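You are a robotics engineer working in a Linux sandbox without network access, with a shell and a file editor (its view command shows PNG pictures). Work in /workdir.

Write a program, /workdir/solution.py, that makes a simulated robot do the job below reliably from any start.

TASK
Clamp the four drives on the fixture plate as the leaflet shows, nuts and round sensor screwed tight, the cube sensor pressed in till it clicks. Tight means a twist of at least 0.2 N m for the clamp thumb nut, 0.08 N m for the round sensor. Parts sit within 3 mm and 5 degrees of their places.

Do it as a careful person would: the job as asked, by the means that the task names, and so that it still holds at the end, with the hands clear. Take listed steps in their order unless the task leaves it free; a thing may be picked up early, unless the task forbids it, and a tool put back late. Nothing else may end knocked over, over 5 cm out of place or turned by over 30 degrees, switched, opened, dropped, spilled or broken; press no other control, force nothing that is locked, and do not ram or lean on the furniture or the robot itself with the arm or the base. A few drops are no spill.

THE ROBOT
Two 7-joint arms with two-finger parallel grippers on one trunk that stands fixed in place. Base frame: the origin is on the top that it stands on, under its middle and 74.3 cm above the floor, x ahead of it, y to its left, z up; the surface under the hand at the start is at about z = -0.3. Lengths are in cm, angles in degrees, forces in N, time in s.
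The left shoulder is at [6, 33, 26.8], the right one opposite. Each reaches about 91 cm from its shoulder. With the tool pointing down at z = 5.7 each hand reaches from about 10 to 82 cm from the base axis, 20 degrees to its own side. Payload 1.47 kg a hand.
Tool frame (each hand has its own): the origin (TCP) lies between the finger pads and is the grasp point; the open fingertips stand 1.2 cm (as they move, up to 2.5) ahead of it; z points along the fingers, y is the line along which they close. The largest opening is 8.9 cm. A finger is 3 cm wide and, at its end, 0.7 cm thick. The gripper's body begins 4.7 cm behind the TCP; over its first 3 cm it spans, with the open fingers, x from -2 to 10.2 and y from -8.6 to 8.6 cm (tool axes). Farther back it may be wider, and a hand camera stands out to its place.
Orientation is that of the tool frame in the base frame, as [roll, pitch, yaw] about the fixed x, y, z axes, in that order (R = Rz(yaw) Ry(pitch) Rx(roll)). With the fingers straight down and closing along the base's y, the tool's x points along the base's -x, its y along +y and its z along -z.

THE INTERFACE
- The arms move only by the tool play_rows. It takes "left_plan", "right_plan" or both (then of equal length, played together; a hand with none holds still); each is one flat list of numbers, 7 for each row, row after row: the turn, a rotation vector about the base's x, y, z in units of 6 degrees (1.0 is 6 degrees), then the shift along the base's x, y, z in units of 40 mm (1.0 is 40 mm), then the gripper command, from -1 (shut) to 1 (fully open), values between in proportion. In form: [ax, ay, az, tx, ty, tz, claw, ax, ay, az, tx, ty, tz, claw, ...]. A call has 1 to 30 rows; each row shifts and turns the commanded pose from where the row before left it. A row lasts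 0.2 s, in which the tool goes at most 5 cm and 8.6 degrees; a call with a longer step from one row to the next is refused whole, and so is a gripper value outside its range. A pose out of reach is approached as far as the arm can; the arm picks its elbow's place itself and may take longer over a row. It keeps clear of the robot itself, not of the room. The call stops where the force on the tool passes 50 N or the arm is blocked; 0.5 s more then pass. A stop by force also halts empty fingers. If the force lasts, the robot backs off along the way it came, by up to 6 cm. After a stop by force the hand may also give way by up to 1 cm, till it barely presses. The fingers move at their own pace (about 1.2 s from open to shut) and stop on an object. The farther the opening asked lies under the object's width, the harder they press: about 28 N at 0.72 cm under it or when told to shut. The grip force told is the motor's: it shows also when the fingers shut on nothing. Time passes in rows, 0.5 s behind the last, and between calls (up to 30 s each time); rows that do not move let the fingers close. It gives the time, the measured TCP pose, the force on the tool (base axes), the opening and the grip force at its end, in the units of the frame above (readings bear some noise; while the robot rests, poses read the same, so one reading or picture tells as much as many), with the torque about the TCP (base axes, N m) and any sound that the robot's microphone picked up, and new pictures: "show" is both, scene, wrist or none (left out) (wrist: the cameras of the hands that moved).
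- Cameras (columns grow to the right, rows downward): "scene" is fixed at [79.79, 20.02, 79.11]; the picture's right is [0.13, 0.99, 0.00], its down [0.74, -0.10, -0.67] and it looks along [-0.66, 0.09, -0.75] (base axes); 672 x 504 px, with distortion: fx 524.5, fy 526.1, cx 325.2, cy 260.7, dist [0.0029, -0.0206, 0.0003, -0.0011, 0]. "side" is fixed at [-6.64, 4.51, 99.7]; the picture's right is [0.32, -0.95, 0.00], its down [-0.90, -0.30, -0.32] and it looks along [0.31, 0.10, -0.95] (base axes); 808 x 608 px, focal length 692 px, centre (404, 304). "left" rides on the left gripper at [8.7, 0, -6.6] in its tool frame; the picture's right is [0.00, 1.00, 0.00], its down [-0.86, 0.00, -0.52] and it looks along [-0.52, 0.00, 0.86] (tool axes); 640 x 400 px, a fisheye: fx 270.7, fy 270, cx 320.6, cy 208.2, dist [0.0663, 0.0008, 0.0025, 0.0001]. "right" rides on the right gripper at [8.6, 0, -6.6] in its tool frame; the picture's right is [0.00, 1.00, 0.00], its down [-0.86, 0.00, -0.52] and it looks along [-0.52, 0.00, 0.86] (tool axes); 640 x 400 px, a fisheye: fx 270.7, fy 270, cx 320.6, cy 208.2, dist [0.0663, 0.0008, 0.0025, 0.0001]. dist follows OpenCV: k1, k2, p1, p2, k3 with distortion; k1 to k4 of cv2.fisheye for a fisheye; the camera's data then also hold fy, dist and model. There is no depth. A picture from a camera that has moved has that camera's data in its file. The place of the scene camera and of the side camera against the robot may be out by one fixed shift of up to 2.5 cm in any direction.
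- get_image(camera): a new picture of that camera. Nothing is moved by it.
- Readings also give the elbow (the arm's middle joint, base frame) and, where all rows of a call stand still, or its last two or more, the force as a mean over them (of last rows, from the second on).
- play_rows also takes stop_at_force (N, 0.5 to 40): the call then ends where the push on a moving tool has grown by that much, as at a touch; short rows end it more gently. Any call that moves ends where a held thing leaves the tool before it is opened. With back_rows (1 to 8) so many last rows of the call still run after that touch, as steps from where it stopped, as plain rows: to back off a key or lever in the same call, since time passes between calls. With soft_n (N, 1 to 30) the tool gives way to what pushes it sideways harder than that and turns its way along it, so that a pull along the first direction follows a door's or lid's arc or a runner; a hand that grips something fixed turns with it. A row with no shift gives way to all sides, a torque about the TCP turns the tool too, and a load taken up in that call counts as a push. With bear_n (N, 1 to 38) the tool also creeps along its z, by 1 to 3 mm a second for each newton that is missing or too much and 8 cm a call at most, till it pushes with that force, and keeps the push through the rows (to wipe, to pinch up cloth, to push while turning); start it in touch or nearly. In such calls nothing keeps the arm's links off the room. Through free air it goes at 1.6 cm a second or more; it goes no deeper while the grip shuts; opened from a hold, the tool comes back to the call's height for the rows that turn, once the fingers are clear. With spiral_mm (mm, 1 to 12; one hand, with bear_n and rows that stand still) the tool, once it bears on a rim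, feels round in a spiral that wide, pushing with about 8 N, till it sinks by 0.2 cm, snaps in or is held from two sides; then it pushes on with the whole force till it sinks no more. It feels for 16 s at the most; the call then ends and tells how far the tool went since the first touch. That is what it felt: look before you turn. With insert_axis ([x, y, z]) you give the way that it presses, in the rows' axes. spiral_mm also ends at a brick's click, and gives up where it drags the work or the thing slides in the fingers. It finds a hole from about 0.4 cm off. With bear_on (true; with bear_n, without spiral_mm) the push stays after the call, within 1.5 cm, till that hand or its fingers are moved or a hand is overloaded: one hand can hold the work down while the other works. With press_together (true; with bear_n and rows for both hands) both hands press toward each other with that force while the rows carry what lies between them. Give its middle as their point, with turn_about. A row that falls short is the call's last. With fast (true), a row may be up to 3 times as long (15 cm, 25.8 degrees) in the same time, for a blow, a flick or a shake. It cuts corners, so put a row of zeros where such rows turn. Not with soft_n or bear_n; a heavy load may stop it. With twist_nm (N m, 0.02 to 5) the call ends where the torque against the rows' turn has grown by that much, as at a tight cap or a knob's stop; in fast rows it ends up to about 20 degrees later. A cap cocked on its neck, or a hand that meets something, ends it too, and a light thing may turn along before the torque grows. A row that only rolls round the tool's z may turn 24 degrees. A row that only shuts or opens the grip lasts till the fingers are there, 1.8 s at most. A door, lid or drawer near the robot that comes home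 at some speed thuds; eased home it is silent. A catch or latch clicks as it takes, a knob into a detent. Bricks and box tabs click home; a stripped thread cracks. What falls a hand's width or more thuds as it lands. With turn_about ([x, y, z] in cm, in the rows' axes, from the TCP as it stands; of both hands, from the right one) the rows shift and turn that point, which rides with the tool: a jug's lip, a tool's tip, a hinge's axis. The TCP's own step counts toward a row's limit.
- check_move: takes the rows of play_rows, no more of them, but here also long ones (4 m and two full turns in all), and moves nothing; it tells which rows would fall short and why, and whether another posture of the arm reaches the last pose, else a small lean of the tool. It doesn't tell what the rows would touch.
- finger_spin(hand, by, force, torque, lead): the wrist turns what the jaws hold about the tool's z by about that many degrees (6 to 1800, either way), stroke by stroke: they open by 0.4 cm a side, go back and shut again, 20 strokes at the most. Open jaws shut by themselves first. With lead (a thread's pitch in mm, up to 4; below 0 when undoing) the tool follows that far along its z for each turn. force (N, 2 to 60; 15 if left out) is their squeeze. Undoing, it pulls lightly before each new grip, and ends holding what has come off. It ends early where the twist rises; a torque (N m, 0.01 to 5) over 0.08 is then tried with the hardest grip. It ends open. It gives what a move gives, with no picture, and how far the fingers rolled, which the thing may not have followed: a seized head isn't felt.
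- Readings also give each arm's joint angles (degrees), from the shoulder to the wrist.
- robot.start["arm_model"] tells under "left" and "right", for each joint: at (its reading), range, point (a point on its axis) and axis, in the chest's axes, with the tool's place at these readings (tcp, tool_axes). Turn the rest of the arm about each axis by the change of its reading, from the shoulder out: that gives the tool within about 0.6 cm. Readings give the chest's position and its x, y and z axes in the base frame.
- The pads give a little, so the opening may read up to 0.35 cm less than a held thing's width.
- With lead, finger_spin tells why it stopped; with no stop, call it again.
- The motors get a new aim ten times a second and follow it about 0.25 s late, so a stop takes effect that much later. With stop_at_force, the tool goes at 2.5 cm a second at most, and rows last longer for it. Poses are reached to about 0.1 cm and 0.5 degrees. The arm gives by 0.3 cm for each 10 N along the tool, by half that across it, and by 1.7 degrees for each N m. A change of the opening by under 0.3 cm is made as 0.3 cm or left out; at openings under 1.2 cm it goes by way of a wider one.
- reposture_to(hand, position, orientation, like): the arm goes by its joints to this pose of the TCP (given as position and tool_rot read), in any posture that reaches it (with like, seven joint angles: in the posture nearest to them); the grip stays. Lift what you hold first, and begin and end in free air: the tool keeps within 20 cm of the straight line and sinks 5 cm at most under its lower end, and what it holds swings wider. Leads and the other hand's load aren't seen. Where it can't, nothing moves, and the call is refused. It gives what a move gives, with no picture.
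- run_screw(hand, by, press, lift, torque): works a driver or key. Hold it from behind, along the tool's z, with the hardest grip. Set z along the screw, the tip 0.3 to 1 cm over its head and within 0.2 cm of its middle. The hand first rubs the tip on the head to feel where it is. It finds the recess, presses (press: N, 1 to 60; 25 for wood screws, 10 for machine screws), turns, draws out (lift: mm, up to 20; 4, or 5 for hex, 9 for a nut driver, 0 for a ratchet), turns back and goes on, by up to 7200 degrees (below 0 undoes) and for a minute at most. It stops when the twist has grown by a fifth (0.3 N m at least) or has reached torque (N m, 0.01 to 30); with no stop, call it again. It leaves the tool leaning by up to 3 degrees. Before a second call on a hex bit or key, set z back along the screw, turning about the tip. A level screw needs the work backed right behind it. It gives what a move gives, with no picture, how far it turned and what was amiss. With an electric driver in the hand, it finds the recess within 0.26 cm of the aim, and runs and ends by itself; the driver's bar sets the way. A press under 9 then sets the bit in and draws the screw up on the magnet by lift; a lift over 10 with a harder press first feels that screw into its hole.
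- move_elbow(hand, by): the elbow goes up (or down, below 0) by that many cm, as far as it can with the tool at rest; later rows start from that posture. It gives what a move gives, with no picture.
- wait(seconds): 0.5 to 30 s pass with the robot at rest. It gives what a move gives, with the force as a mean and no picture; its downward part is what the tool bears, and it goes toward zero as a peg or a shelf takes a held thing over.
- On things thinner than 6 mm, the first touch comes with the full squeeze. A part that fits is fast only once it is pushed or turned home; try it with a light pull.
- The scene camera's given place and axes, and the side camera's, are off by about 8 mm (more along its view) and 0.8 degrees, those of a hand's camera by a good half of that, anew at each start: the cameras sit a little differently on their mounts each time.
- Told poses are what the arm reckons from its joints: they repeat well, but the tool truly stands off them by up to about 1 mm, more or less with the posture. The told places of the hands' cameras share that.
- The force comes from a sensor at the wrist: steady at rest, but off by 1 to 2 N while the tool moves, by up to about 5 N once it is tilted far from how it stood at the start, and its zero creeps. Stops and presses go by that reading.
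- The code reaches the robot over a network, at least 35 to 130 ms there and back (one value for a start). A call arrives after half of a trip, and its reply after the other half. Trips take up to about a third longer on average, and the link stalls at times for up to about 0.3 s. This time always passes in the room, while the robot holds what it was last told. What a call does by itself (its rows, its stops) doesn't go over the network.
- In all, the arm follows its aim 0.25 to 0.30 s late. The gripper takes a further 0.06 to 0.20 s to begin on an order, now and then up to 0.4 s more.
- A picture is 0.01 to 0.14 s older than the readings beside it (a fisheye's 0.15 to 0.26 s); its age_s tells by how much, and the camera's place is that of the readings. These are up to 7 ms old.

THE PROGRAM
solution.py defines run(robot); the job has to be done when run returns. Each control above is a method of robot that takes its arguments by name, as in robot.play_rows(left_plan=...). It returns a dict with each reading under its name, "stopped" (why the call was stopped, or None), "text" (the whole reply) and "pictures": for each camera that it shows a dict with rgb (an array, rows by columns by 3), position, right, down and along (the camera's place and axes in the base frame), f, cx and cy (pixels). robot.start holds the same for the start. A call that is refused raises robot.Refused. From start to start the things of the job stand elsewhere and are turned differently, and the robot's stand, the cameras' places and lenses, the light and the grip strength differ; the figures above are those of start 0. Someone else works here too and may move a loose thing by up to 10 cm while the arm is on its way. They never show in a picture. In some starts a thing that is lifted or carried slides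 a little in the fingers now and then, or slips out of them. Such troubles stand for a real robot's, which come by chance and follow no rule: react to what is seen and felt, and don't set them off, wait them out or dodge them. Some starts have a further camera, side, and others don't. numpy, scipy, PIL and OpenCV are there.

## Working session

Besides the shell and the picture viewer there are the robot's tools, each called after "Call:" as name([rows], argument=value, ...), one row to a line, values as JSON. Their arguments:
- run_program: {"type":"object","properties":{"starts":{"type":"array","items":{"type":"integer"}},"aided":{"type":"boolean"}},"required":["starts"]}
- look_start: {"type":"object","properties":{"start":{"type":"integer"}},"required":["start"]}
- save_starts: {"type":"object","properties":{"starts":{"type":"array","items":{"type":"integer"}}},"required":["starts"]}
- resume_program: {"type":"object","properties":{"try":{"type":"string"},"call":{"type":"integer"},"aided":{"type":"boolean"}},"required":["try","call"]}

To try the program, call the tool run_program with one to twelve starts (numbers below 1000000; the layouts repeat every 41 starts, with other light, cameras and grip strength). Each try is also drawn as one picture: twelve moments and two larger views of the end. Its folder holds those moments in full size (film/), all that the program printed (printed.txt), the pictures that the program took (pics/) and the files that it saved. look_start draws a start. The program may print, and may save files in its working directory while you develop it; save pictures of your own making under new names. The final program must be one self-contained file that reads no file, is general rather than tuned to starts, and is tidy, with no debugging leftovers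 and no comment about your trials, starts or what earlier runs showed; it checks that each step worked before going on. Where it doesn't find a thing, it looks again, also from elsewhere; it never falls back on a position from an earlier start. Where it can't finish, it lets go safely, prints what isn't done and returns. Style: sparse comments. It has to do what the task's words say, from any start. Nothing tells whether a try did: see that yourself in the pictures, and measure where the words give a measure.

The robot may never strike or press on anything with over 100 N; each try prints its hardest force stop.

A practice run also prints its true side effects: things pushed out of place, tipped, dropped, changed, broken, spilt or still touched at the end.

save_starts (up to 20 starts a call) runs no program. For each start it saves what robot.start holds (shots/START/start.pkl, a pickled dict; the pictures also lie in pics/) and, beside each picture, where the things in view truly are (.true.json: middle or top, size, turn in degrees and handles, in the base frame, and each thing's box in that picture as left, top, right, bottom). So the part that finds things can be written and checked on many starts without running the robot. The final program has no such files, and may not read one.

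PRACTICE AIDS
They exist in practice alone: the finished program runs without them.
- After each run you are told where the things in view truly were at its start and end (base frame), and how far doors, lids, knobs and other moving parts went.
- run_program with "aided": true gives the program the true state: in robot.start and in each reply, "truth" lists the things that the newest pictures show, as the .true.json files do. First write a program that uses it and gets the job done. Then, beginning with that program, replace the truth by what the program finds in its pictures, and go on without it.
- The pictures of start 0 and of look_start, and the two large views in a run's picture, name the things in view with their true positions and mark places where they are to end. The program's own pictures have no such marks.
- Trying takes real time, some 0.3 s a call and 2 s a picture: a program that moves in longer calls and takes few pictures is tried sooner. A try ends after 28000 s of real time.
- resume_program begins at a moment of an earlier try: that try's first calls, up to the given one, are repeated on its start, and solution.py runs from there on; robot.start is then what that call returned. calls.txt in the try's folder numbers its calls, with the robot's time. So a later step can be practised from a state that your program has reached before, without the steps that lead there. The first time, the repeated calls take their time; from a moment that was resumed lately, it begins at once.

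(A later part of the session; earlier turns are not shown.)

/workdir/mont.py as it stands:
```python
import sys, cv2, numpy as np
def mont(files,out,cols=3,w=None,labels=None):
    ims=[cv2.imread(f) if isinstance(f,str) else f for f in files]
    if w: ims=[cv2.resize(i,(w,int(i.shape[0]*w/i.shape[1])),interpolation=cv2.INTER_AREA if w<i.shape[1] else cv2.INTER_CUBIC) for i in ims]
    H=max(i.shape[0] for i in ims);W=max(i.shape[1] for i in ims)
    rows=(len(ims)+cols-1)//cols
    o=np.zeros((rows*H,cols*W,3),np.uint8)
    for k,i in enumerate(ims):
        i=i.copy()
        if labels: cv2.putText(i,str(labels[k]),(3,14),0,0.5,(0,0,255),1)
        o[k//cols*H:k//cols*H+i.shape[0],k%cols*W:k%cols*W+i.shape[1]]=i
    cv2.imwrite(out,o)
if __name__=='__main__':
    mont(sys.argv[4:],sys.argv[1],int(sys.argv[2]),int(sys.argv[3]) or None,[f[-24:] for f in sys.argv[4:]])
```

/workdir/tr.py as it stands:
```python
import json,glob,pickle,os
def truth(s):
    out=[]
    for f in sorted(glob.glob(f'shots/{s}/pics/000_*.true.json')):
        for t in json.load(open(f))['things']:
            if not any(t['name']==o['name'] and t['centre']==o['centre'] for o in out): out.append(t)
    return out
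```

```bash
cd /workdir && cat src/g_motion.py src/k_grasps.py
```

```text
from f_world import *  #dev


# ---------------------------------------------------------------- moving the arms

PARKED = np.array([-80.0, 12, 0, 70, 0, 105, 0])
TUCKED = np.array([-40.0, 0, 100, 0, 100])
TRANSIT_FLOOR = 8.0


class Trouble(Exception):
    """A step did not go as planned."""


class NoWay(Trouble):
    """An arm cannot get to a pose."""


class Refusal(NoWay):
    """The robot does not take a call."""


class Hand:
    """One arm with its gripper and camera."""

    def __init__(self, robot, name, readings, world):
        self.robot, self.name, self.readings, self.world = robot, name, readings, world
        self.arm = Arm(robot.start["arm_model"][name], np.array(robot.start["chest position"]))
        self.other = None
        self.aim, self.asked = self.pose, FULL_OPENING
        self.mount, self.gains = np.eye(4), np.ones(3)
        self.load = self.held = self.load_width = self.sag = None
        self.heard, self.shunned, self.rng = "", [], np.random.default_rng(0)

    def read(self, key):
        return np.array(self.readings[f"{self.name}_{key}"], float)

    @property
    def pose(self):
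        return pose(self.read("position"), Rotation.from_euler("xyz", self.read("tool_rot"), degrees=True).as_matrix())

    @property
    def joints(self):
        return self.read("joint angles")

    @property
    def opening(self):
        return float(self.read("gripper_width"))

    def call(self, control, **arguments):
        try:
            reply = getattr(self.robot, control)(**arguments)
        except self.robot.Refused as refusal:
            raise Refusal(f"{control} was refused ({refusal})") from refusal
        self.readings.update(reply)
        self.heard += "".join(line for line in reply["text"].splitlines() if line.startswith("heard"))
        return reply

    def check_load(self):
        if self.load and self.opening < self.load_width - 0.3:
            part, self.load = self.load, None
            part.last_seen = apply(self.pose @ self.held, part.shape.centre)
            raise Trouble(f"the {part.name} slipped out of the fingers")

    def unload(self, T):
        """Notes that the load now rests in a pose."""
        part, self.load = self.load, None
        part.lay(T)
        return part

    def row(self, T, count=1):
        degrees = Rotation.from_matrix(T[:3, :3] @ self.aim[:3, :3].T).as_rotvec(degrees=True)
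        claw = np.clip(2 * self.asked / FULL_OPENING - 1, -1, 1)
        return np.r_[degrees / 6 / count, (T - self.aim)[:3, 3] / 4 / count, claw].tolist()

    def can_reach(self, T):
        return "fall short" not in self.call("check_move", **{f"{self.name}_plan": self.row(T)})["text"]

    def play(self, T, count, **options):
        """Moves the commanded pose to T in so many rows; tells whether the move ran to its end."""
        start, way, row = self.aim, (T - self.aim)[:3, 3], self.row(T, count)
        for first in range(0, count, 30):
            reply = self.call("play_rows", **{f"{self.name}_plan": row * min(30, count - first)}, **options)
            if "out of reach" in reply["text"] and not reply["stopped"] and np.any(np.array(gap(self.pose, T)) > (0.25, 3)):
                self.aim = self.pose
                raise NoWay(f"the {self.name} arm does not reach {T[:3, 3].round()}")
            if reply["stopped"]:
                share = np.clip((self.pose - start)[:3, 3] @ way / (way @ way + 1e-9), -0.2, 1)
                reached = pose(start[:3, 3] + share * way, blend(start, T, share)[:3, :3])
                self.aim = reached if gap(reached, self.pose)[0] < 0.3 else self.pose
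                break
        else:
            self.aim = T
        self.check_load()
        if not self.load and "left the tool" in (reply["stopped"] or ""):
            return self.play(T, count, **options)
        return self.aim is T

    def line(self, T, speed=15.0, **options):
        distance, angle = gap(self.aim, T)
        return self.play(T, int(max(angle / 8, distance / (0.2 * speed))) + 1, **options)

    def feel(self, T, force=5.0, speed=2.5):
        """Goes straight toward a pose and stops at a touch; tells whether it got there."""
        return self.line(T, speed, stop_at_force=force)

    def grip(self, opening):
        self.asked = min(opening, FULL_OPENING)
        self.play(self.aim, 1)

    def rest(self):
        self.call("wait", seconds=0.5)
        self.check_load()
        return self.read("wrist_force")

    def look(self):
        self.rest()
        return View(self.call("get_image", camera=self.name)["pictures"][self.name], self)

    def look_askance(self):
        """A view after a roll of the wrist, where there is room for that."""
        for roll in (-65, 65) if self.joints[6] > 0 else (65, -65):
            q = self.joints + roll * np.eye(7)[6]
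            if self.arm.slack(q).min() > 2 and self.clearance(q[None], True)[0] > 1.2 and self.go_to(q):
                return [self.look()]
        return []

    def clearance(self, Q, in_transit=False):
        """The least room round the arm in each posture; in transit the hand and its load count in full."""
        C, r, link = self.arm.spheres(Q)
        if in_transit:
            extra = beads((0, -self.opening / 2, 0), (0, self.opening / 2, 0), 2.5, 2)
            if self.load is not None:
                shape = self.load.shape
                P = apply(self.held, shell(shape.centre - shape.half, shape.centre + shape.half, 3.0))
                extra = np.r_[extra, np.c_[P, np.full(len(P), 0.5)]]
            R, p = self.arm.frames(Q)
            C = np.concatenate([C, extra[:, :3] @ R[7].transpose(0, 2, 1) + p[7][:, None]], 1)
            r, link = np.r_[r, extra[:, 3]], np.r_[link, np.full(len(extra), 8)]

        def between(links, centres, radii):
            mine = np.isin(link, links)
            return (norm(C[:, mine, None] - centres[:, None]) - r[mine, None] - radii).min((1, 2))

        def own(links):
            return C[:, np.isin(link, links)], r[np.isin(link, links)]

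        out = (link >= 2) & ((link < 7) | in_transit)
        P = C[:, out]
        floor = self.world.level + TRANSIT_FLOOR * in_transit
        room = np.min([self.world.distance(P), P[..., 2] - floor, self.world.robot_distance(P),
                       *(norm(P - bump) - 12 for bump in self.world.bumps)], 0)
        if in_transit and self.load:
            # A load stays over the bench.
            room[:, -1] = np.minimum(room[:, -1], on_map(self.world.inland, P[:, -1]))
        far, far_radii, _ = self.other.arm.spheres(self.other.joints if in_transit else PARKED)
        return np.min([(room - r[out]).min(1), between(range(2, 9), far, far_radii) - 3.5, between((4, 5), *own((0, 1))) - 0.2,
                       between((7, 8), *own((0, 1))) + 2.2, between((7, 8), *own((2, 3)))], 0)

    def strain(self, Q):
        """How poor each posture is; infinite where it cannot be used."""
        room, slack = self.clearance(Q), self.arm.slack(Q)
        cost = (2 * np.maximum(0, 4.5 - room) ** 2 + (np.maximum(0, 1 - slack / 25) ** 2).sum(1) * 8
                + (Q[:, 2] / 70) ** 2 + (Q[:, 4] / 90) ** 2 + 10 * np.maximum(0, 1 - np.abs(Q[:, 5]) / 25) ** 2
                + np.maximum(0, (55 - Q[:, 3]) / 8) ** 2 + 8 * (np.abs(Q[:, 4]) > 100))
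        return np.where((room > 1.2) & (slack.min(1) > 3), cost, np.inf)

    def postures(self, poses):
        """Postures at the first pose from which straight moves lead through the others, and their strain."""
        first = self.arm.solve(poses[0])
        if len(first):
            strain = self.strain(first)
            first = first[np.argsort(strain)[:min(30, np.isfinite(strain).sum())]]
        if not len(first):
            return first, np.zeros(0)
        Q, passed, reached = first, [first], np.ones(len(first), bool)
        for A, B in zip(poses, poses[1:]):
            distance, angle = gap(A, B)
            count = int(max(distance / 5, angle / 15)) + 1
            for i in range(count):
                Q, ok = self.arm.follow(Q, blend(A, B, (i + 1) / count))
                reached &= ok
                passed.append(Q)
        strain = np.where(reached, self.strain(np.concatenate(passed)).reshape(len(passed), -1).max(0), np.inf)
        strain += 5 * sum(norm((T - poses[0])[:2, 3]) < 1.5 and gap(T, poses[0])[1] < 14 for T in self.shunned)
        return first[np.isfinite(strain)], strain[np.isfinite(strain)]

    def lowest(self):
        """The pose straight below at which the arm runs out of room."""
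        T, Q = self.aim, self.joints[None]
        while T[2, 3] > self.world.level:
            Q, reached = self.arm.follow(Q, shift(z=-1) @ T)
            if not reached[0] or self.clearance(Q)[0] < 0.5:
                break
            T = shift(z=-1) @ T
        return T

    def route(self, goal):
        """Postures through which the joints can go straight to a goal, or None."""
        start = self.joints
        need = min(1.5, self.clearance(np.array([start, goal]), True).min() - 0.3)

        def free(a, b):
            return self.clearance(np.linspace(a, b, int(np.abs(a - b).max() / 3) + 3), True).min() > need

        if free(start, goal):
            return [goal]
        along, tuck, scatter = self.rng.uniform(0, 1, (3, 1500, 1))
        vias = start + along * (goal - start)
        vias[:, 1:6] += np.maximum(1.5 * tuck - 0.5, 0) * (TUCKED - vias[:, 1:6])
        vias += self.rng.normal(0, 1, vias.shape) * (3 + 50 * scatter ** 2)
        vias = vias[(self.arm.slack(vias).min(1) > 8) & (self.clearance(vias, True) > 3.5)]
        tips, weight = self.arm.frames(vias)[1][7], 5 if self.load else 1
        vias = vias[np.argsort(sum(norm(vias - q) + weight * norm(tips - self.arm.forward(q)[:3, 3]) for q in (start, goal)))]
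        trees = [[start]], [[goal]]
        for via in np.r_[vias[:40], vias[40::3]]:
            links = []
            for tree in trees:
                nearest = tree[:1] + sorted(tree[1:], key=lambda path: norm(path[-1] - via) + 20 * len(path))[:2]
                link = [path + [via] for path in itertools.islice((p for p in nearest if free(p[-1], via)), 1)]
                tree += link
                links += link
            if len(links) == 2:
                return links[0][1:] + links[1][-2::-1]
        return None

    def reposture(self, q):
        """Goes to a posture, in legs short enough for the tool to keep near a straight line."""
        def in_halves():
            return np.abs(self.joints - q).max() > 8 and self.reposture((self.joints + q) / 2) and self.reposture(q)

        path = self.arm.frames(np.linspace(self.joints, q, 15))[1][7]
        if norm(path - np.linspace(path[0], path[-1], 15)).max() > 16 or path[:, 2].min() < path[[0, -1], 2].min() - 3.5:
            return in_halves()
        start = self.joints
        try:
            if "force" in (self.swing(q)["stopped"] or ""):
                if self.pose[2, 3] > self.world.level + 25:
                    self.world.bumps.append(self.pose[:3, 3])
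                self.swing(start)
                raise NoWay(f"the {self.name} arm met something on its way")
        except Refusal:
            return in_halves()
        return gap(self.arm.forward(q), self.pose)[0] < 0.4 and np.abs(self.joints - q).max() < 15

    def swing(self, q):
        T = self.arm.forward(q)
        angles = Rotation.from_matrix(T[:3, :3]).as_euler("xyz", degrees=True)
        reply = self.call("reposture_to", hand=self.name, position=T[:3, 3].tolist(), orientation=angles.tolist(), like=q.tolist())
        self.aim = T if gap(T, self.pose)[0] < 0.4 else self.pose
        self.check_load()
        return reply

    def go_to(self, goal):
        """Goes to a posture; where the arm settles in another on the way, it goes on from there."""
        for _ in range(3):
            route = self.route(goal)
            if not route or all(self.reposture(q) for q in route):
                return bool(route)
        return False

    def travel(self, poses):
        """Goes through free air to the first pose, in a posture that suits the straight moves through the others."""
        self.other.park()
        Q, strain = self.postures(poses)
        for _ in range(5):
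            if not len(Q):
                break
            best = Q[np.argmin(strain + np.abs(Q - self.joints).max(1) / 60)]
            if self.go_to(best) and all(map(self.can_reach, poses[1:2])):
                return
            unlike = np.abs(Q - best).max(1) > 15
            Q, strain = Q[unlike], strain[unlike]
        self.shunned += [poses[0]] * 4
        raise NoWay(f"the {self.name} arm finds no way to {poses[0][:3, 3].round()}")

    def park(self):
        """Swings the arm out to its own side, clear of the work."""
        goal = np.r_[PARKED[:6], np.clip(self.joints[6], -100, 100)]
        if np.abs(self.joints - goal).max() > 15 and not self.go_to(goal):
            raise NoWay(f"the {self.name} arm cannot leave the work")
from h_finding import *  #dev


# ---------------------------------------------------------------- choosing grasps

CARRY_HEIGHT = 14.0
SIGHT_LINE = np.linspace((8, 0, -6), (2.5, 0, -0.3), 9)
# How far the hand rolls to either side while it screws a part on, and with how little it can make do.
SWEEPS = {"round": (45, 30, 20, 10), "nut": (30,)}


class Grasp:
    """A pose of the tool in a part's frame, given by where the fingertips end."""

    def __init__(self, tip, approach, closing, width, spare, cost, tolerance=0.35):
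        self.tool = pose(tip - approach * tip_reach(width), np.c_[np.cross(closing, approach), closing, approach])
        self.width, self.opening, self.cost, self.tolerance = width, min(width + spare, FULL_OPENING), cost, tolerance


# For upright parts: ways round, width, lowest height of the pads, spare opening, shifts along the pads, leans.
ANY_WAY = tuple(range(0, 360, 30))
HOLDS = {
    "comb": ((0, 180), 2.0, 1.1, (1.2, 0.7), (0, -2.6, 2.6), (0, -15, 15, -30, 30)),
    "bar": ((0, 180), 3.0, 0.25, (1.2, 0.7), (0, -2.5, 2.5), (0, -12, 12, -25, 25)),
    "sleeve": (ANY_WAY, 1.8, 4.6, (1.2,), (0,), (0, -20, 20)),
    "nut": (ANY_WAY, 2.66, 0.5, (1.2, 0.7), (0,), (0,)),
    "round": (ANY_WAY, 1.6, 1.0, (1.2,), (0,), (0,)),
    "cube": ((0, 90, 180, 270), 1.6, 0.75, (1.2,), (0,), (0,)),
    **dict.fromkeys(DRIVES, ((90, 270), 0.7, 4.7, (0.65,), (0, -2, 2), (0, -15, 15, -30, 30))),
}


def upright_grasps(part):
    ways, width, floor, spares, offsets, leans = HOLDS[part.kind]
    for way, spare, offset, lean in itertools.product(ways, spares, offsets, np.radians(leans)):
        along, closing = turn(Z, way)[:3, :2].T
        yield Grasp(along * (offset + 0.7 * np.sin(lean)) + Z * (floor + 1.5 * abs(np.sin(lean))),
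                    along * np.sin(lean) - Z * np.cos(lean), closing, width, spare,
                    1.2 * abs(offset) + 8 * abs(lean) + 3 * (spares[0] - spare))


def extent(shape, direction):
    reach = shape.corners @ direction
    return reach.min(), reach.max()


def turning_grasps(part, up, new_up, overhang=0.0):
    """Slanted grasps with which a part can be set down on another side."""
    (floor, top), (new_floor, new_top) = extent(part.shape, up), extent(part.shape, new_up)
    closing = np.cross(new_up, up)
    sides = extent(part.shape, closing)
    for side, slant, cost in ((1, 34, 0), (1, 27, 1.5), (-1, 56, 0.5), (-1, 63, 2)):
        s, c = np.sin(np.radians(slant)), np.cos(np.radians(slant))
        tip = (closing * np.mean(sides) + up * max(floor + 0.25 + 1.5 * s, (floor + top) / 2 - c, top - 3.5)
               + new_up * max(new_floor + 0.2 - overhang + 1.5 * c, (new_floor + new_top) / 2 - 1.5 * s - c))
        yield Grasp(tip, -c * up - s * new_up, side * closing, np.ptp(sides), 1.2, cost)


def shifting_grasps(part, up):
    """Grasps that need only be good enough to carry a part, as it lies, to a better spot."""
    shape = part.shape
    first = X if abs(up[2]) > 0.5 else Z
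    floor, top = extent(shape, up)
    for way in ANY_WAY if shape.is_round and abs(up[2]) > 0.5 else (0, 90, 180, 270):
        along = apply(turn(up, way), first)
        closing = np.cross(up, along)
        sides, ends = extent(shape, closing), extent(shape, along)
        if np.ptp(sides) > 7.5:
            continue
        for depth, spare, offset, lean in itertools.product((2.2, 0.9), (0.9, 0.45), (0, -1, 1), np.radians((0, -20, 20, -40, 40))):
            out = offset * np.clip(0.3 * np.ptp(ends), 1.0, 4.0)
            tip = (along * (np.mean(ends) + out + 0.7 * np.sin(lean)) + closing * np.mean(sides)
                   + up * (max(floor + 0.2, top - depth) + 1.5 * abs(np.sin(lean))))
            yield Grasp(tip, along * np.sin(lean) - up * np.cos(lean), closing, np.ptp(sides), spare,
                        2 * abs(offset) + 8 * abs(lean) + 2 * (depth < 1) + 3 * abs(closing[2]) + 5 * (0.9 - spare),
                        min(0.7, np.ptp(sides) / 2))


def raised(T, world, part=None, held=None):
    """The pose straight above at which the fingers, and what they hold, pass over everything."""
    lowest = T[2, 3] - 2.5 if part is None else apply(T @ held, part.shape.corners)[:, 2].min()
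    tops = [world.level + CARRY_HEIGHT] + [p.top + 1.4 for p in world.placed()]
    return shift(z=max(max(tops) - lowest, 0)) @ T


def crowding(world, T, grasp, without):
    """How tight the hand sits between other things; infinite where it does not fit."""
    cost = 0.0
    for P, least, ample, lowest in zip(hand_points((grasp.width, grasp.opening)), (0.12, 0.45), (0.6, 1.5), (0.0, 0.7)):
        P = apply(T, P)
        room = min(world.distance(P, without, 2.0).min(), world.robot_distance(P[::2]).min() - 0.2,
                   world.berth_distance(P).min())
        if room < least or P[:, 2].min() < world.level + lowest:
            return np.inf
        cost += 5 * max(0, 1 - room / ample) ** 2
    return cost + 2 * (world.part_distance(apply(T, SIGHT_LINE), without).min() < 0.6)


def swings(T, sweep):
    return [T @ turn(Z, a) for a in np.linspace(-sweep, sweep, 7)] if sweep else [T]


def tightness(hand, part, grasp, T, sweep):
    return max(crowding(hand.world, swing, grasp, [part]) for swing in swings(T, sweep))


def arm_strain(hand, part, grasp, T, sweep):
    return hand.postures([raised(T, hand.world, part, inv(grasp.tool)), T] + swings(T, 1.3 * sweep)[::6])[1].min(initial=np.inf)


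def seat_sweep(hands, part, seats):
    """The widest of a part's sweeps for which there is room at a seat; None if no hand gets there."""
    for sweep, grasp, seat in itertools.product(SWEEPS.get(part.kind, [0]), upright_grasps(part), seats):
        T = seat @ grasp.tool
        if np.isfinite(tightness(hands[0], part, grasp, T, sweep)):
            if any(np.isfinite(arm_strain(hand, part, grasp, T, sweep)) for hand in hands):
                return sweep
    return None


def choose(hands, part, grasps, goals, sweep=0, sequel=None):
    """The best hand, grasp and goal for bringing a part to one of the goals (pose, cost), or None.

    Without `sequel`, which tells the cost of going on from a goal, the first that works is taken.
    """
    world, options, known = hands[0].world, [], {}
    goals = [(goal, extra + gap(part.pose, goal)[1] / 150) for goal, extra in goals]
    for grasp in grasps:
        cost = grasp.cost + crowding(world, part.pose @ grasp.tool, grasp, [part])
        if np.isfinite(cost):
            options += [(cost + extra + i + 2 * len(hand.shunned), hand, grasp, goal)
                        for goal, extra in goals for i, hand in enumerate(hands)]

    def once(measure, hand, grasp, T, roll):
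        key = (measure, hand, grasp.opening, roll, *T.round(2).ravel())
        if key not in known:
            known[key] = measure(hand, part, grasp, T, roll)
        return known[key]

    best, least, sequels = None, np.inf, {}
    for cost, hand, grasp, goal in sorted(options, key=lambda option: option[0]):
        later = sequels.get(id(goal), 0)
        for measure, user, where, roll in ((arm_strain, hand, part.pose, 0), (tightness, hands[0], goal, sweep),
                                           (arm_strain, hand, goal, sweep)):
            if cost + later < least - 1:
                cost += once(measure, user, grasp, where @ grasp.tool, roll)
        if cost + later < least - 1:
            if not sequel:
                return hand, grasp, goal
            if id(goal) not in sequels:
                sequels[id(goal)] = sequel(goal)
            if cost + sequels[id(goal)] < least:
                best, least = (hand, grasp, goal), cost + sequels[id(goal)]
    return best


def next_sides(shape, up):
    """The sides to turn up next, on the shortest way to upright."""
    def can_turn(a, b):
        return abs(a @ b) < 0.5 and np.ptp(extent(shape, np.cross(a, b))) < 7.5

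    return [Z] if can_turn(up, Z) else [side for side in SIDES if can_turn(up, side) and can_turn(side, Z)]


def bench_goals(world, part, up, height=0.0):
    """Poses on free spots of the bench with the given side up, and their costs."""
    P = on_grid(world.level + 0.3)[::3, ::3].reshape(-1, 3)
    room = np.min([on_map(world.bare, P) - 1, world.part_distance(P, [part], 8.0), world.robot_distance(P) - 5, P[:, 0] - 10], 0)
    cost = 0.7 * (8 - room) + norm(P - part.last_seen) / 15
    spots, goals = [], []
    for i in np.argsort(np.where(room > 2.5, cost, np.inf))[:np.sum(room > 2.5)]:
        if len(spots) < 8 and all(norm(P[i] - P[j]) > 5 for j in spots):
            spots.append(i)
    for i, yaw in itertools.product(spots, ANY_WAY):
        T = flat(*P[i, :2], world.level + height, yaw) @ resting(part.shape, up)
        body = apply(T, part.shape.skin[::5])
        if min(world.distance(body, [part]).min(), on_map(world.bare, body).min()) > 1.2:
            goals.append((T, cost[i]))
    return goals


def plan(hands, part, seats, sweep, look_ahead=True):
    """The next move toward a seat: into it, onto another side, or else to a spot with more room."""
    world, up = hands[0].world, side_up(part.pose)

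    def sequel(goal):
        if any(goal is seat for seat in seats):
            return 0
        with part.imagined(goal):
            move = plan(hands, part, seats, sweep, False)
        return 3 * crowding(world, goal @ move[1].tool, move[1], [part]) if move else np.inf

    def moves():
        if up is Z:
            yield upright_grasps(part), [(seat, 0) for seat in seats], sweep
        else:
            # To get round the middle of an upturned nut, the fingertips have to stand out past its rim.
            overhang = 0.5 * (part.kind == "nut" and up[2] < 0)
            for side in next_sides(part.shape, up):
                yield turning_grasps(part, up, side, overhang), bench_goals(world, part, side, 0.7 * overhang), 0
        if look_ahead:
            elsewhere = [goal for goal in bench_goals(world, part, up) if np.any(np.array(gap(goal[0], part.pose)) > (3, 20))]
            yield shifting_grasps(part, up), elsewhere, 0

    return next(filter(None, (choose(hands, part, *move, look_ahead and sequel) for move in moves())), None)


def plan_drag(hands, part):
    """A touch on a part's top, and a short slide from there toward more room."""
    world, back = hands[0].world, inv(part.pose)
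    P = apply(part.pose, part.shape.skin)
    top = P[np.argmax(P[:, 2] - 0.5 * norm((P - part.centre)[:, :2]))]

    def room(slide):
        return np.min([world.distance(P + slide, [part]), world.robot_distance(P + slide) - 2, on_map(world.bare, P + slide)], 0)

    goals, touches = [], []
    for way, length in itertools.product(yaw_of(part.pose) + np.arange(0, 360, 15), (2.5, 4.5)):
        rooms = [room(slide) for slide in np.linspace(0, length, 5)[:, None] * turn(Z, way)[:3, 0]]
        if np.min(rooms) > min(rooms[0].min() - 0.2, 0) and rooms[-1].mean() > rooms[0].mean():
            goals.append((pose(length * turn(Z, way)[:3, 0]) @ part.pose, -5 * (rooms[-1].mean() + rooms[-1].min())))
    for way, lean in itertools.product(ANY_WAY, (0, -20, 20, -40, 40)):
        along, closing, approach = (turn(Z, way) @ DOWN @ turn(Y, lean))[:3, :3].T
        tip = top + 1.4 * np.sign(round(along[2], 3)) * along
        touches.append(Grasp(apply(back, tip), back[:3, :3] @ approach, back[:3, :3] @ closing, 0, 0, abs(lean) / 5))
    return choose(hands, part, touches, goals)


def plan_tow(hands, plate, part, seats):
    """A short slide of the plate, by a stud, that gives the hand more room at a part's seats on it."""
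    world, here, stud = hands[0].world, plate.pose, np.array([STUD_X, 0, 6.0])

    def sweep_at(T):
        with plate.imagined(T):
            return seat_sweep(hands, part, [T @ seat for seat in seats[:3]]) or 0

    def room_at(T):
        P = apply(T, plate.shape.skin[::3])
        return min(world.distance(P, [plate]).min(), world.robot_distance(P).min(), on_map(world.bare, P).min(), 0.4)

    goals, sweep_now, room_now = [], sweep_at(here), room_at(here)
    for way, length in itertools.product(ANY_WAY, (1.5, 2.5, 3.8)):
        slide = length * turn(Z, way)[:3, 0]
        # Towed from aside its middle, the plate may swing round the stud.
        ends = [here @ pose(slide) @ about(stud, turn(Z, rate * slide[1])) for rate in (0, 4.7)]
        sweep = min(map(room_at, ends)) > room_now - 0.2 and min(map(sweep_at, ends))
        if sweep > sweep_now:
            goals.append((ends[0], length + abs(slide[1]) / 2 - sweep / 2))
    return choose(hands, plate, [Grasp(stud, -Z, turn(Z, way)[:3, 1], 0.8, 1.6, 0) for way in ANY_WAY], goals, 0, lambda goal: 0)
```

```bash
cd /workdir && cat t70.py dv.py; ls runs/034_start47/pics | head -50; grep -l "leant\|hardest press" runs/034*/log.txt; grep -h "SURVEY" runs/034*/log.txt; grep -c "" runs/034*/log.txt
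```

```text
from dv import *
# the survey's finding on all recorded starts
P=sorted(glob.glob('runs/02[459]_*')+glob.glob('runs/03[1-9]_*'))
for path in P[int(sys.argv[1])::2]:
    if not os.path.exists(path+'/views.pkl') or sys.argv[2:] and not any(a in path for a in sys.argv[2:]): continue
    _,H,V=load(path,False,lambda i,d,D:d['tag'] is None);V=[v for v in V if v]
    if len(V)<8: continue
    st=pickle.load(open(path+'/states.pkl','rb'))[0]
    for n,m,g,*_ in st['hands']: H[n].mount,H[n].gains=m,g
    J=Job(Rb);S=J.scout;S.tour=lambda:V[:];S.circle=lambda p:[];import m_looking;m_looking.calibrate=lambda v:0
    L={};f0=Census.__dict__.get('f0',Census.find);Census.f0=f0
    def f(self,part,*a):
        r=f0(self,part,*a);L[part.name]=round(likeness(part,self.note[2]),2) if self.note[2] else 0;return r
    Census.find=f;t0=time.time();S.survey();T=things(V);bad=[]
    for p in J.world.parts:
        c=[norm(x['centre']-p.centre) for x in T if TRUE_KINDS.get(x['name'])==p.kind] if p.pose is not None else [99]
        if c and min(c)>(1 if p.kind in('board',) else .4): bad.append((p.name,round(float(min(c)),1)))
    print(path[5:],bad,{k:float(v) for k,v in L.items() if v<1.25},'%.0fs'%(time.time()-t0),flush=True)
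import sys,pickle,time,glob,os;sys.path.insert(0,'src')
import importlib
globals().update({k:v for k,v in importlib.import_module(sorted(os.path.basename(f)[:-3] for f in glob.glob('src/[a-z]_*.py'))[-1]).__dict__.items() if not k.startswith('__')})
from d_vision import *
from mont import mont
import tr
exec(open('dev_truth.py').read())
np.set_printoptions(linewidth=200,suppress=True,precision=3)
class Rb: start=pickle.load(open('shots/0/start.pkl','rb'))
def load(path,told_mount=False,only=None):
    D=pickle.load(open(path+'/views.pkl','rb'));R=dict(Rb.start);W=World();H={h:Hand(Rb,h,R,W) for h in HANDS};H['left'].other=H['right'];H['right'].other=H['left'];V=[]
    pics=[f for f in sorted(glob.glob(path+'/pics/*.png'),key=lambda f:int(os.path.basename(f).split('_')[0])) if not os.path.basename(f).startswith('000_')]
    for i,d in enumerate(D):
        if only and not only(i,d,D): V.append(None);continue
        if 'rgb' not in d['pic']: d['pic']['rgb']=cv2.imread(pics[i-len(D)])[...,::-1].copy()
        h=d['hand'];a=H[h]
        for k in HANDS: R[k+'_joint angles']=d['q'][k]
        R[h+'_position']=d['tool'][:3,3];R[h+'_tool_rot']=Rotation.from_matrix(d['tool'][:3,:3]).as_euler('xyz',degrees=True);R[h+'_gripper_width']=d['opening']
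        a.load=d['load'] and Part(d['parts'][d['load']][0],d['load']);a.held=d['held']
        if told_mount: a.mount=d['mount'];a.gains=d.get('gains',a.gains)
        v=View(d['pic'],a);v.d=d;V.append(v)
    for a in H.values(): a.load=None
    return W,H,V
def things(V):
    out=[]
    for v in V:
        for t in v.d['truth'] or []:
            if not any(t['name']==o['name'] and norm(np.subtract(t['centre'],o['centre']))<.3 for o in out): out.append(t)
    return out
def overlay(v,shape,T,others=(),size=380,half=None,found=False):
    o=Outline(v,shape,T,others,0)
    u=v.project(apply(T,shape.corners)) if not o.count else o.pixels
    c=(u.min(0)+u.max(0))/2;half=half or np.ptp(u,axis=0).max()/2+8;k=size/2/half
    im=cv2.warpAffine((255*(v.rgb[...,::-1]/255.)**.7).astype(np.uint8),np.array([[k,0,size/2-k*c[0]],[0,k,size/2-k*c[1]]]),(size,size),flags=cv2.INTER_CUBIC)
    if o.count:
        for p,a in zip(o.pixels,o.agreement(np.zeros(6),1).max(1)): cv2.circle(im,tuple((((p-c)*k+size/2)*16).astype(int).tolist()),14,(0,255,0) if a>.4 else (0,0,255),-1,cv2.LINE_AA,4)
    return im
def loadcal(s):
    W,H,V=load(f'runs/010_start{s}');f=f'runs/010_start{s}/cal.pkl'
    if not os.path.exists(f): c=calibrate(V);pickle.dump((c,{k:(h.mount,h.gains) for k,h in H.items()}),open(f,'wb'))
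    c,m=pickle.load(open(f,'rb'))
    for k,h in H.items(): h.mount,h.gains=m[k]
    return W,H,V,c
def world_at(W,v,skip=None):
    W.parts=[];W.level=v.d['level']
    for n,(k,T) in v.d['parts'].items():
        p=Part(k,n);W.parts.append(p)
        if T is not None and n!=skip: p.lay(T)
    return next((p for p in W.parts if p.name==skip),None)
def state(run,s,tag):
    st=[x for x in pickle.load(open(f'runs/{run}_start{s}/states.pkl','rb')) if x['tag']==tag][0]
    J=Job(Rb);W=J.world;W.level=st['level'];W.leaflets,W.bench,W.clutter,W.bare=st['maps'];W.inland=(ndimage.distance_transform_edt(W.bench)-ndimage.distance_transform_edt(~W.bench))*CELL
    W.parts+=[Part(k,n) for k,n,_,_ in st['parts'][len(W.parts):]]
    for p,(k,n,T,l) in zip(W.parts,st['parts']): p.pose,p.last_seen=T,l
    for a,x in zip(J.steps,st['steps']):
        a.done,a.fastened=x
        if a.done: J.scout.build_in(a)
    return J,W,next(a for a in J.steps if a.part.name==tag)
def tight(W,p,T,g):
    r=[]
    for i,Pt in enumerate(hand_points((g.width,g.opening))):
        Pt=apply(T,Pt);m=(.12,.45)[i]
        r+=[(W.wall_distance(Pt).min()-m,i,'wall'),(W.distance(Pt,W.parts).min()-m+1e-4,i,'clutter'),(W.robot_distance(Pt).min()-.2-m,i,'robot'),(W.berth_distance(Pt).min()-m,i,'berth'),(Pt[:,2].min()-W.level-(0,.7)[i],i,'table')]
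        r+=[(q.distance(Pt).min()-m+1e-3,i,q.name) for q in W.placed([p])]
    return '%.2f %d %s'%min(r)
000_left.json
000_left.png
000_right.json
000_right.png
000_scene.json
000_scene.png
000_side.json
000_side.png
004_right.json
004_right.png
008_right.json
008_right.png
012_right.json
012_right.png
015_right.json
015_right.png
020_right.json
020_right.png
028_left.json
028_left.png
031_left.json
031_left.png
035_left.json
035_left.png
038_left.json
038_left.png
042_left.json
042_left.png
045_left.json
045_left.png
052_left.json
052_left.png
055_left.json
055_left.png
059_left.json
059_left.png
063_left.json
063_left.png
SURVEY level -0.97 cpu 31
SURVEY level -0.39 cpu 32
SURVEY level -0.72 cpu 31
SURVEY level -0.36 cpu 27
SURVEY level -0.44 cpu 31
SURVEY level -0.79 cpu 31
SURVEY level -0.04 cpu 33
SURVEY level -0.64 cpu 31
SURVEY level -0.52 cpu 27
SURVEY level -0.24 cpu 32
SURVEY level -0.58 cpu 31
runs/034_start46/log.txt:536
runs/034_start47/log.txt:26
runs/034_start49/log.txt:688
runs/034_start55/log.txt:668
runs/034_start57/log.txt:898
runs/034_start75/log.txt:629
runs/034_start76/log.txt:748
runs/034_start77/log.txt:652
runs/034_start78/log.txt:635
runs/034_start79/log.txt:636
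runs/034_start80/log.txt:1256
runs/034_start81/log.txt:558
```

```bash
cd /workdir && cat runs/034_start47/pics/004_right.json; head -22 runs/034_start47/log.txt | cut -c1-170; cat runs/034_start47/calls.txt | head -24; ls -la runs/034_start47 runs/034_start46; ls -d runs/*start47 runs/*start6; grep -h "^  find" runs/*start6/log.txt | head -40
```

```text
{"position": [26.02, -11.99, 35.97], "right": [-0.1716, 0.9852, -0.0036], "down": [0.931, 0.1634, 0.3265], "along": [0.3222, 0.0526, -0.9452], "f": 270.7, "cx": 320.6, "cy": 208.2, "fy": 270.0, "dist": [0.0663, 0.0008, 0.0025, 0.0001], "model": "fisheye", "age_s": 0.236}   #1 1.7 l repost  p[14.49,80.86,41.35] r[-173.1,-0.1,171.7] F[0.1,0.2,-0.3] T[-0.03,0.03,0.0] w8.87/0.0 q[-81,12,1,70,0,105,92] d1 
   #2 3.4 r repost  p[32.87,-10.84,27.76] r[-179.9,-12.0,-170.1] F[-0.4,0.2,0.2] T[-0.03,-0.05,0.02] w8.87/0.1 q[57,-17,-19,124,0,83,-150] d1 
   #5 6.6 r repost  p[28.3,-10.34,27.55] r[-179.9,-13.8,110.0] F[-0.4,0.5,0.0] T[-0.07,-0.05,-0.01] w8.87/0.1 q[11,-38,20,142,27,75,-90] d1 
   #8 11.1 r repost  p[37.0,-7.97,28.79] r[180.0,-5.0,-0.2] F[-0.4,0.0,0.0] T[-0.01,-0.06,0.01] w8.87/0.0 q[20,-20,18,127,3,68,36] d0 
   #11 14.8 r repost  p[30.21,18.65,26.38] r[179.8,-8.1,-60.0] F[-0.2,0.0,-0.6] T[-0.01,-0.03,0.01] w8.87/0.1 q[75,24,-10,79,-3,82,126] d2 
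   #14 17.6 r repost  p[28.07,12.19,21.91] r[177.8,-16.9,-89.1] F[-0.4,0.3,0.4] T[-0.05,-0.05,0.02] w8.87/0.1 q[102,26,-45,90,11,86,145] d2 
   #15 19.2 r repost  p[25.4,7.85,25.59] r[179.9,-13.8,-120.0] F[-0.7,0.3,0.1] T[-0.04,-0.08,0.01] w8.87/0.1 q[132,30,-84,101,27,91,162] d1 
   #18 23.9 r repost  p[35.02,-10.9,42.97] r[166.1,0.1,-107.4] F[-0.2,0.5,0.3] T[-0.07,-0.03,0.01] w8.87/0.0 q[60,-12,-25,95,6,105,144] d3 
   #19 26.4 r repost  p[34.82,-49.27,45.34] r[174.7,1.6,-147.4] F[-0.1,0.3,-0.1] T[-0.04,-0.01,0.0] w8.87/0.0 q[-27,-20,-4,98,3,105,117] d0 
   #20 28.3 r repost  p[14.29,-80.87,41.34] r[173.0,-1.4,179.9] F[-0.5,0.1,-0.2] T[0.0,-0.06,0.0] w8.87/0.1 q[-78,12,-3,70,0,105,100] d3 
   #21 30.3 l repost  p[34.91,61.22,29.88] r[179.9,-12.0,-169.9] F[0.2,0.1,0.0] T[-0.01,0.02,-0.01] w8.87/0.1 q[-45,-6,4,111,-6,86,150] d0 
   #24 33.3 l repost  p[33.56,37.18,29.55] r[179.9,-14.3,94.8] F[0.3,0.4,-0.1] T[-0.05,0.04,0.0] w8.87/0.0 q[8,-40,-3,140,-16,82,103] d2 
   #27 37.3 l repost  p[38.02,40.03,30.76] r[180.0,-5.0,0.0] F[0.3,0.0,-0.1] T[0.0,0.05,0.01] w8.87/0.0 q[15,-37,-21,135,-13,75,0] d0 
   #30 39.6 l repost  p[36.4,18.67,28.76] r[-179.5,-4.9,-20.0] F[0.1,0.0,0.0] T[-0.01,0.03,0.0] w8.87/0.2 q[26,-32,0,138,-1,70,6] d1 
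   #33 42.7 l repost  p[33.17,22.63,27.53] r[-179.9,-14.1,-100.2] F[0.3,0.3,-0.2] T[-0.03,0.06,-0.01] w8.87/0.1 q[76,-62,-45,142,-28,82,-50] d3 
   #36 46.5 l repost  p[30.97,6.73,27.8] r[-180.0,-12.2,169.8] F[0.2,0.5,-0.2] T[-0.06,0.03,0.0] w8.87/0.1 q[66,-15,-21,122,2,82,-145] d1 
   #39 51.5 l repost  p[33.39,10.78,26.67] r[176.6,-10.0,-166.3] F[0.2,0.5,0.1] T[-0.06,0.01,0.0] w8.87/0.0 q[52,-17,-15,126,2,79,-128] d1 
   #40 53.6 l repost  p[38.1,45.29,21.83] r[173.7,-7.3,-65.5] F[0.1,0.4,0.2] T[-0.04,0.04,0.0] w8.87/0.1 q[-7,-20,-17,137,2,68,-89] d1 
   #41 55.5 l repost  p[35.07,60.62,19.14] r[179.9,-6.1,0.0] F[0.2,0.3,0.2] T[-0.04,0.04,0.0] w8.87/0.1 q[-40,-14,-5,139,4,51,-48] d2 
   #44 59.1 l repost  p[27.95,67.77,19.14] r[-180.0,-5.8,90.0] F[0.3,0.2,-0.1] T[-0.04,0.04,0.0] w8.87/0.0 q[-55,-12,-1,137,-4,50,37] d4 
   #47 62.6 l repost  p[20.88,60.6,19.14] r[179.8,-6.0,-179.8] F[0.1,0.6,-0.1] T[-0.08,0.02,0.0] w8.87/0.0 q[-81,-28,22,148,5,62,115] d2 
   #50 69.4 l repost  p[27.99,53.45,19.14] r[179.9,-6.0,-90.0] F[0.1,0.4,0.2] T[-0.05,0.03,0.0] w8.87/0.1 q[-30,-29,-14,149,-3,64,-131] d1 
1 1.7 s reposture_to
2 3.4 s reposture_to
3 4.5 s wait
4 4.6 s get_image
5 6.6 s reposture_to
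6 7.8 s wait
7 7.8 s get_image
8 11.1 s reposture_to
9 12.2 s wait
10 12.2 s get_image
11 14.8 s reposture_to
12 15.9 s wait
13 16.0 s get_image
14 17.6 s reposture_to
15 19.2 s reposture_to
16 20.3 s wait
17 20.3 s get_image
18 23.9 s reposture_to
19 26.4 s reposture_to
20 28.3 s reposture_to
21 30.3 s reposture_to
22 31.4 s wait
23 31.4 s get_image
24 33.3 s reposture_to
runs/034_start46:
total 3584
drwxr-xr-x   4 agent agent    4096 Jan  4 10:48 .
drwxr-xr-x 129 agent agent    4096 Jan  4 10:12 ..
-rw-r--r--   1 agent agent   11616 Jan  1  1970 calls.txt
drwxr-xr-x   2 agent agent    4096 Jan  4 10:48 film
-rw-r--r--   1 agent agent 1407777 Jan  1  1970 film.png
-rw-r--r--   1 agent agent   64935 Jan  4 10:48 log.txt
drwxr-xr-x   2 agent agent   12288 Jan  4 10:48 pics
-rw-r--r--   1 agent agent      22 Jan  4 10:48 printed.txt
-rw-r--r--   1 agent agent  116260 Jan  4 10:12 solution.py
-rw-r--r--   1 agent agent 1515601 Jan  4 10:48 states.pkl
-rw-r--r--   1 agent agent  511530 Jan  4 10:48 views.pkl

runs/034_start47:
total 1656
drwxr-xr-x   4 agent agent    4096 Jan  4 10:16 .
drwxr-xr-x 129 agent agent    4096 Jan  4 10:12 ..
-rw-r--r--   1 agent agent    1015 Jan  1  1970 calls.txt
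drwxr-xr-x   2 agent agent    4096 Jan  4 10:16 film
-rw-r--r--   1 agent agent 1548465 Jan  1  1970 film.png
-rw-r--r--   1 agent agent    3365 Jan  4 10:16 log.txt
drwxr-xr-x   2 agent agent    4096 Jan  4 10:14 pics
-rw-r--r--   1 agent agent       0 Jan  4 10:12 printed.txt
-rw-r--r--   1 agent agent  116260 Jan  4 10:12 solution.py
runs/010_start6
runs/015_start6
runs/016_start6
runs/022_start6
runs/023_start6
runs/024_start6
runs/034_start47
  find fixture plate True ([0.88, 0.6, 0.57], [0.5, 0.49, 0.13, 0.13, 0.12, 0.11, 0.12, 0.12, 0.09, 0.09]) s0.52 4s
  find rack True ([0.57, 0.33, 0.31], [0.59, 0.04, 0.2, 0.02, 0.2, 0.02, 0.08, 0.01, 0.04, 0.01]) s0.53 3s
  find board True ([0.82, 0.53, 0.5], [0.61, 0.29, 0.3, 0.27, 0.08, 0.04, 0.08, 0.03, 0.05]) s0.57 2s
  find clamp bar True ([0.86, 0.6, 0.56], [0.65, 0.13, 0.05, 0.05]) s0.66 2s
  find first comb True ([0.73, 0.73, 0.59], [0.37, 0.55, 0.65, 0.4, 0.15, 0.13, 0.16, 0.15, 0.16, 0.15, 0.16]) s0.63 3s
  find second comb True ([0.73, 0.59, 0.55], [0.37, 0.55, 0.15, 0.13, 0.16, 0.15, 0.16, 0.15, 0.16]) s0.57 3s
  find round sensor True ([0.87, 0.79, 0.68], [0.66, 0.39, 0.66, 0.38, 0.64, 0.24, 0.09, 0.51, 0.25, 0.2]) s0.63 2s
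  find first thumb nut True ([0.85, 0.82, 0.33], [0.73, 0.63, 0.06]) s0.65 1s
  find second thumb nut True ([0.82, 0.33, 0.33], [0.63, 0.06, 0.04, 0.03]) s0.61 1s
  find cube sensor True ([0.79, 0.77, 0.76], [0.25, 0.52, 0.26, 0.51, 0.22]) s0.51 1s
  find first thumb nut True ([0.92, 0.88, 0.73], [0.62, 0.39, 0.36, 0.38]) s0.62 1s
  find fixture plate True ([0.86, 0.57, 0.55], [0.52, 0.5, 0.1, 0.1, 0.14, 0.13, 0.12, 0.12, 0.11, 0.12]) s0.52 4s
  find rack True ([0.58, 0.33, 0.3], [0.58, 0.04, 0.19, 0.02, 0.2, 0.02, 0.09, 0.01, 0.04, 0.01]) s0.52 3s
  find board True ([0.83, 0.52, 0.51], [0.61, 0.29, 0.29, 0.27, 0.08, 0.04, 0.08, 0.03, 0.04]) s0.56 3s
  find clamp bar True ([0.87, 0.5, 0.48], [0.64, 0.08, 0.11, 0.04]) s0.66 2s
  find first comb True ([0.75, 0.73, 0.57], [0.65, 0.41, 0.54, 0.36, 0.16, 0.14, 0.2, 0.15, 0.15]) s0.63 3s
  find second comb True ([0.73, 0.57, 0.55], [0.54, 0.36, 0.16, 0.14, 0.2, 0.15, 0.15]) s0.56 3s
  find round sensor True ([0.85, 0.78, 0.69], [0.65, 0.37, 0.64, 0.35, 0.6, 0.27, 0.65, 0.12, 0.14]) s0.64 2s
  find first thumb nut True ([0.87, 0.84, 0.32], [0.73, 0.63, 0.03]) s0.66 1s
  find second thumb nut True ([0.84, 0.32, 0.32], [0.63, 0.03]) s0.61 1s
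  find cube sensor True ([0.78, 0.77, 0.77], [0.24, 0.26, 0.26, 0.52]) s0.52 1s
  find fixture plate True ([0.87, 0.6, 0.51], [0.54, 0.51, 0.12, 0.12, 0.09, 0.09, 0.11, 0.11, 0.12, 0.12, 0.09, 0.09]) s0.54 4s
  find round sensor False ([0.88, 0.4, 0.36], [0.46, 0.1, 0.11, 0.12]) s0.45 1s
  find round sensor True ([0.76, 0.54, 0.49], [0.42, 0.14, 0.27, 0.09, 0.21, 0.14, 0.12, 0.05, 0.03, 0.07, 0.14, 0.06, 0.07, 0.08, 0.13, 0.04, 0.07, 0.18, 0.04, 0.04, 0.07, 0.11, 0.09, 0.15, 0.18, 0.01, 0.01, 0.01]) s0.45 5s
  find second comb True ([0.75, 0.73, 0.72], [0.21, 0.17, 0.17, 0.22, 0.33, 0.35, 0.64, 0.54, 0.07, 0.05, 0.19, 0.19, 0.18, 0.19, 0.2, 0.22, 0.16, 0.17, 0.12, 0.12, 0.11, 0.1, 0.08, 0.17, 0.15, 0.09, 0.1, 0.21, 0.27, 0.33, 0.25]) s0.64 6s
  find fixture plate True ([0.61, 0.58, 0.56], [0.6, 0.64, 0.12, 0.12, 0.14, 0.12, 0.1, 0.1, 0.26, 0.26]) s0.64 3s
  find rack False ([0.31, 0.28, 0.27], [0.03, 0.04, 0.02, 0.03, 0.02, 0.02, 0.01, 0.01]) s0.04 2s
  find board True ([0.75, 0.54, 0.46], [0.6, 0.24, 0.16, 0.16, 0.13, 0.09, 0.04, 0.12, 0.04, 0.05]) s0.60 2s
  find clamp bar True ([0.49, 0.48, 0.48], [0.49, 0.08, 0.06]) s0.49 1s
  find rack False ([0.5, 0.49, 0.48], [0.28, 0.04, 0.14, 0.1]) s0.29 1s
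  find rack False ([0.5, 0.49, 0.48], [0.28, 0.04, 0.14, 0.12]) s0.29 1s
  find first comb False ([0.58, 0.57, 0.52], [0.16, 0.15, 0.15, 0.15, 0.18, 0.11, 0.1, 0.19, 0.08, 0.08]) s0.19 2s
  find first comb True ([0.6, 0.59, 0.59], [0.19, 0.11, 0.1, 0.17, 0.17, 0.16, 0.15, 0.15, 0.15, 0.24, 0.22, 0.18, 0.2, 0.11, 0.1, 0.1, 0.12, 0.2, 0.18, 0.25, 0.34, 0.14, 0.13, 0.12, 0.15, 0.14, 0.09, 0.13, 0.23, 0.36, 0.23, 0.18, 0.11, 0.1]) s0.38 7s
  find second comb False ([0.58, 0.57, 0.52], [0.16, 0.15, 0.15, 0.15, 0.18, 0.11, 0.1, 0.19, 0.08, 0.08]) s0.19 2s
  find second comb False ([0.6, 0.59, 0.59], [0.19, 0.15, 0.19, 0.11, 0.1, 0.16, 0.14, 0.22, 0.17, 0.16, 0.16, 0.15, 0.15, 0.15, 0.24, 0.22, 0.18, 0.2, 0.11, 0.1, 0.1, 0.12, 0.2, 0.18, 0.14, 0.13, 0.12, 0.15, 0.14, 0.09, 0.13, 0.29]) s0.29 6s
  find red drive False ([0.35, 0.33, 0.32], [0.06, 0.05, 0.04, 0.04, 0.04, 0.04, 0.05, 0.04, 0.05, 0.07, 0.03, 0.04]) s0.07 1s
  find red drive False ([0.44, 0.43, 0.42], [0.01, 0.02, 0.04, 0.04, 0.02, 0.03, 0.03, 0.02, 0.06, 0.03, 0.03, 0.02, 0.04, 0.02, 0.02, 0.01, 0.02, 0.01, 0.06, 0.05, 0.02, 0.01, 0.03, 0.03, 0.06, 0.04, 0.01, 0.02, 0.02, 0.01, 0.05, 0.02, 0.05, 0.02, 0.03, 0.03, 0.04, 0.04, 0.07, 0.03, 0.04, 0.04, 0.05, 0.04]) s0.07 4s
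  find yellow drive False ([0.21, 0.2, 0.2], [0.04, 0.05, 0.02, 0.01, 0.03, 0.02, 0.02, 0.02, 0.03, 0.04]) s0.05 1s
  find yellow drive False ([0.48, 0.43, 0.43], [0.07, 0.04, 0.07, 0.04, 0.04, 0.02, 0.06, 0.02, 0.05, 0.03, 0.03, 0.01, 0.03, 0.01, 0.03, 0.02, 0.04, 0.01, 0.01, 0.0, 0.04, 0.06, 0.03, 0.06, 0.04, 0.06, 0.04, 0.05, 0.02, 0.01, 0.03, 0.02, 0.02, 0.02, 0.01, 0.02, 0.02, 0.03, 0.02, 0.03, 0.05, 0.03, 0.03, 0.04]) s0.07 4s
  find blue drive False ([0.27, 0.27, 0.26], [0.04, 0.04, 0.07, 0.04, 0.05, 0.06, 0.04, 0.07, 0.04, 0.07, 0.07, 0.06]) s0.07 1s
```

```bash
cat /sys/fs/cgroup/memory.events /sys/fs/cgroup/memory.max /sys/fs/cgroup/memory.peak 2>&1; dmesg 2>&1 | tail -5; free -m; cd /workdir; ./lg.sh 034 80 | head -5; cat ls.sh lg.sh lc.sh; grep -n "TROUBLE\|^STEP\|^DONE" runs/034_start80/log.txt | cut -c1-150
```

```text
cat: /sys/fs/cgroup/memory.events: No such file or directory
cat: /sys/fs/cgroup/memory.max: No such file or directory
cat: /sys/fs/cgroup/memory.peak: No such file or directory
bash: line 639: dmesg: command not found
               total        used        free      shared  buff/cache   available
Mem:            3984         343        3494          13         388        3641
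Swap:              0           0           0
  find fixture plate True ([0.91, 0.55, 0.52], [0.62, 0.6, 0.17, 0.17, 0.15]) s0.61 4s
  find rack True ([0.4, 0.24, 0.23], [0.6, 0.23, 0.22, 0.05, 0.04]) s0.62 3s
  find board True ([0.86, 0.51, 0.5], [0.78, 0.53, 0.19, 0.19, 0.12]) s0.71 2s
  find clamp bar True ([0.91, 0.53, 0.46], [0.77, 0.25, 0.04]) s0.76 2s
  find first comb True ([0.79, 0.72, 0.49], [0.56, 0.55, 0.43, 0.4, 0.17]) s0.57 7s
#!/bin/bash
# ls.sh RUN START "step" PATTERN N WIDTH
awk -v s="STEP $3" 'index($0,"STEP ")==1{on=index($0,s)==1} on' runs/$1_start$2/log.txt | grep -E "${4:-DROP|PLAN|LOCATED|TROUBLE|DONE|find}" | sed -E 's/ T\[[^]]*\]//; s/play_r/p/; s/stop_at_force: //; s/^ +//; s/(first|second) (thumb )?//; s/stopped: .*touch.*/TOUCH/; s/ +/ /g' | head -${5:-14} | cut -c1-${6:-150}
#!/bin/bash
# lg.sh RUN START : the log without calls
grep -E '^(  (fit|s|load|offer|offered|find) |[A-Z]{3})' runs/$1_start$2/log.txt | cut -c1-${3:-170}
#!/bin/bash
# lc.sh RUN START FROM_PATTERN COUNT : compact log with calls
grep -A ${4:-60} -m1 -E "$3" runs/$1_start$2/log.txt | sed 's/stopped in row \([0-9]*\) ([a-z]* hand): the force on the tool changed.*/TOUCH\1/; s/{stop_at_force: /{/; s/ T\[[^]]*\]//; s/play_r/p/; s/^ *//' | cut -c1-${5:-210}
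48:STEP round sensor call 42 t 61.4
158:DONE round sensor [0.17 0.02 0.  ]
159:STEP first comb call 157 t 379.7
192:DONE first comb [ 0.06 -0.1   0.16]
193:STEP second comb call 192 t 432.4
226:DONE second comb [ 0.07 -0.1   0.17]
227:STEP red drive call 227 t 480.1
254:DONE red drive [ 0.1  -0.08  0.15]
255:STEP yellow drive call 256 t 520.3
285:DONE yellow drive [ 0.05 -0.01  0.27]
286:STEP blue drive call 288 t 571.4
313:DONE blue drive [0.03 0.06 0.22]
314:STEP green drive call 317 t 613.1
344:DONE green drive [ 0.18 -0.06  0.25]
345:STEP first sleeve call 349 t 660.1
375:DONE first sleeve [ 0.01 -0.06  0.  ]
376:STEP second sleeve call 379 t 707.6
402:DONE second sleeve [ 0.1  -0.07  0.  ]
403:STEP clamp bar call 405 t 743.5
465:TROUBLE the clamp bar is not seen in its seat
515:TROUBLE the clamp bar is not seen in its seat
561:TROUBLE the clamp bar is not seen in its seat
617:TROUBLE the clamp bar is not seen in its seat
732:TROUBLE the clamp bar does not go into its seat
745:TROUBLE the clamp bar does not go into its seat
896:TROUBLE the clamp bar does not go into its seat
1023:TROUBLE the clamp bar does not go into its seat
1080:TROUBLE the clamp bar is not seen in its seat
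1195:TROUBLE the clamp bar does not go into its seat
1252:TROUBLE the clamp bar is not seen in its seat
```

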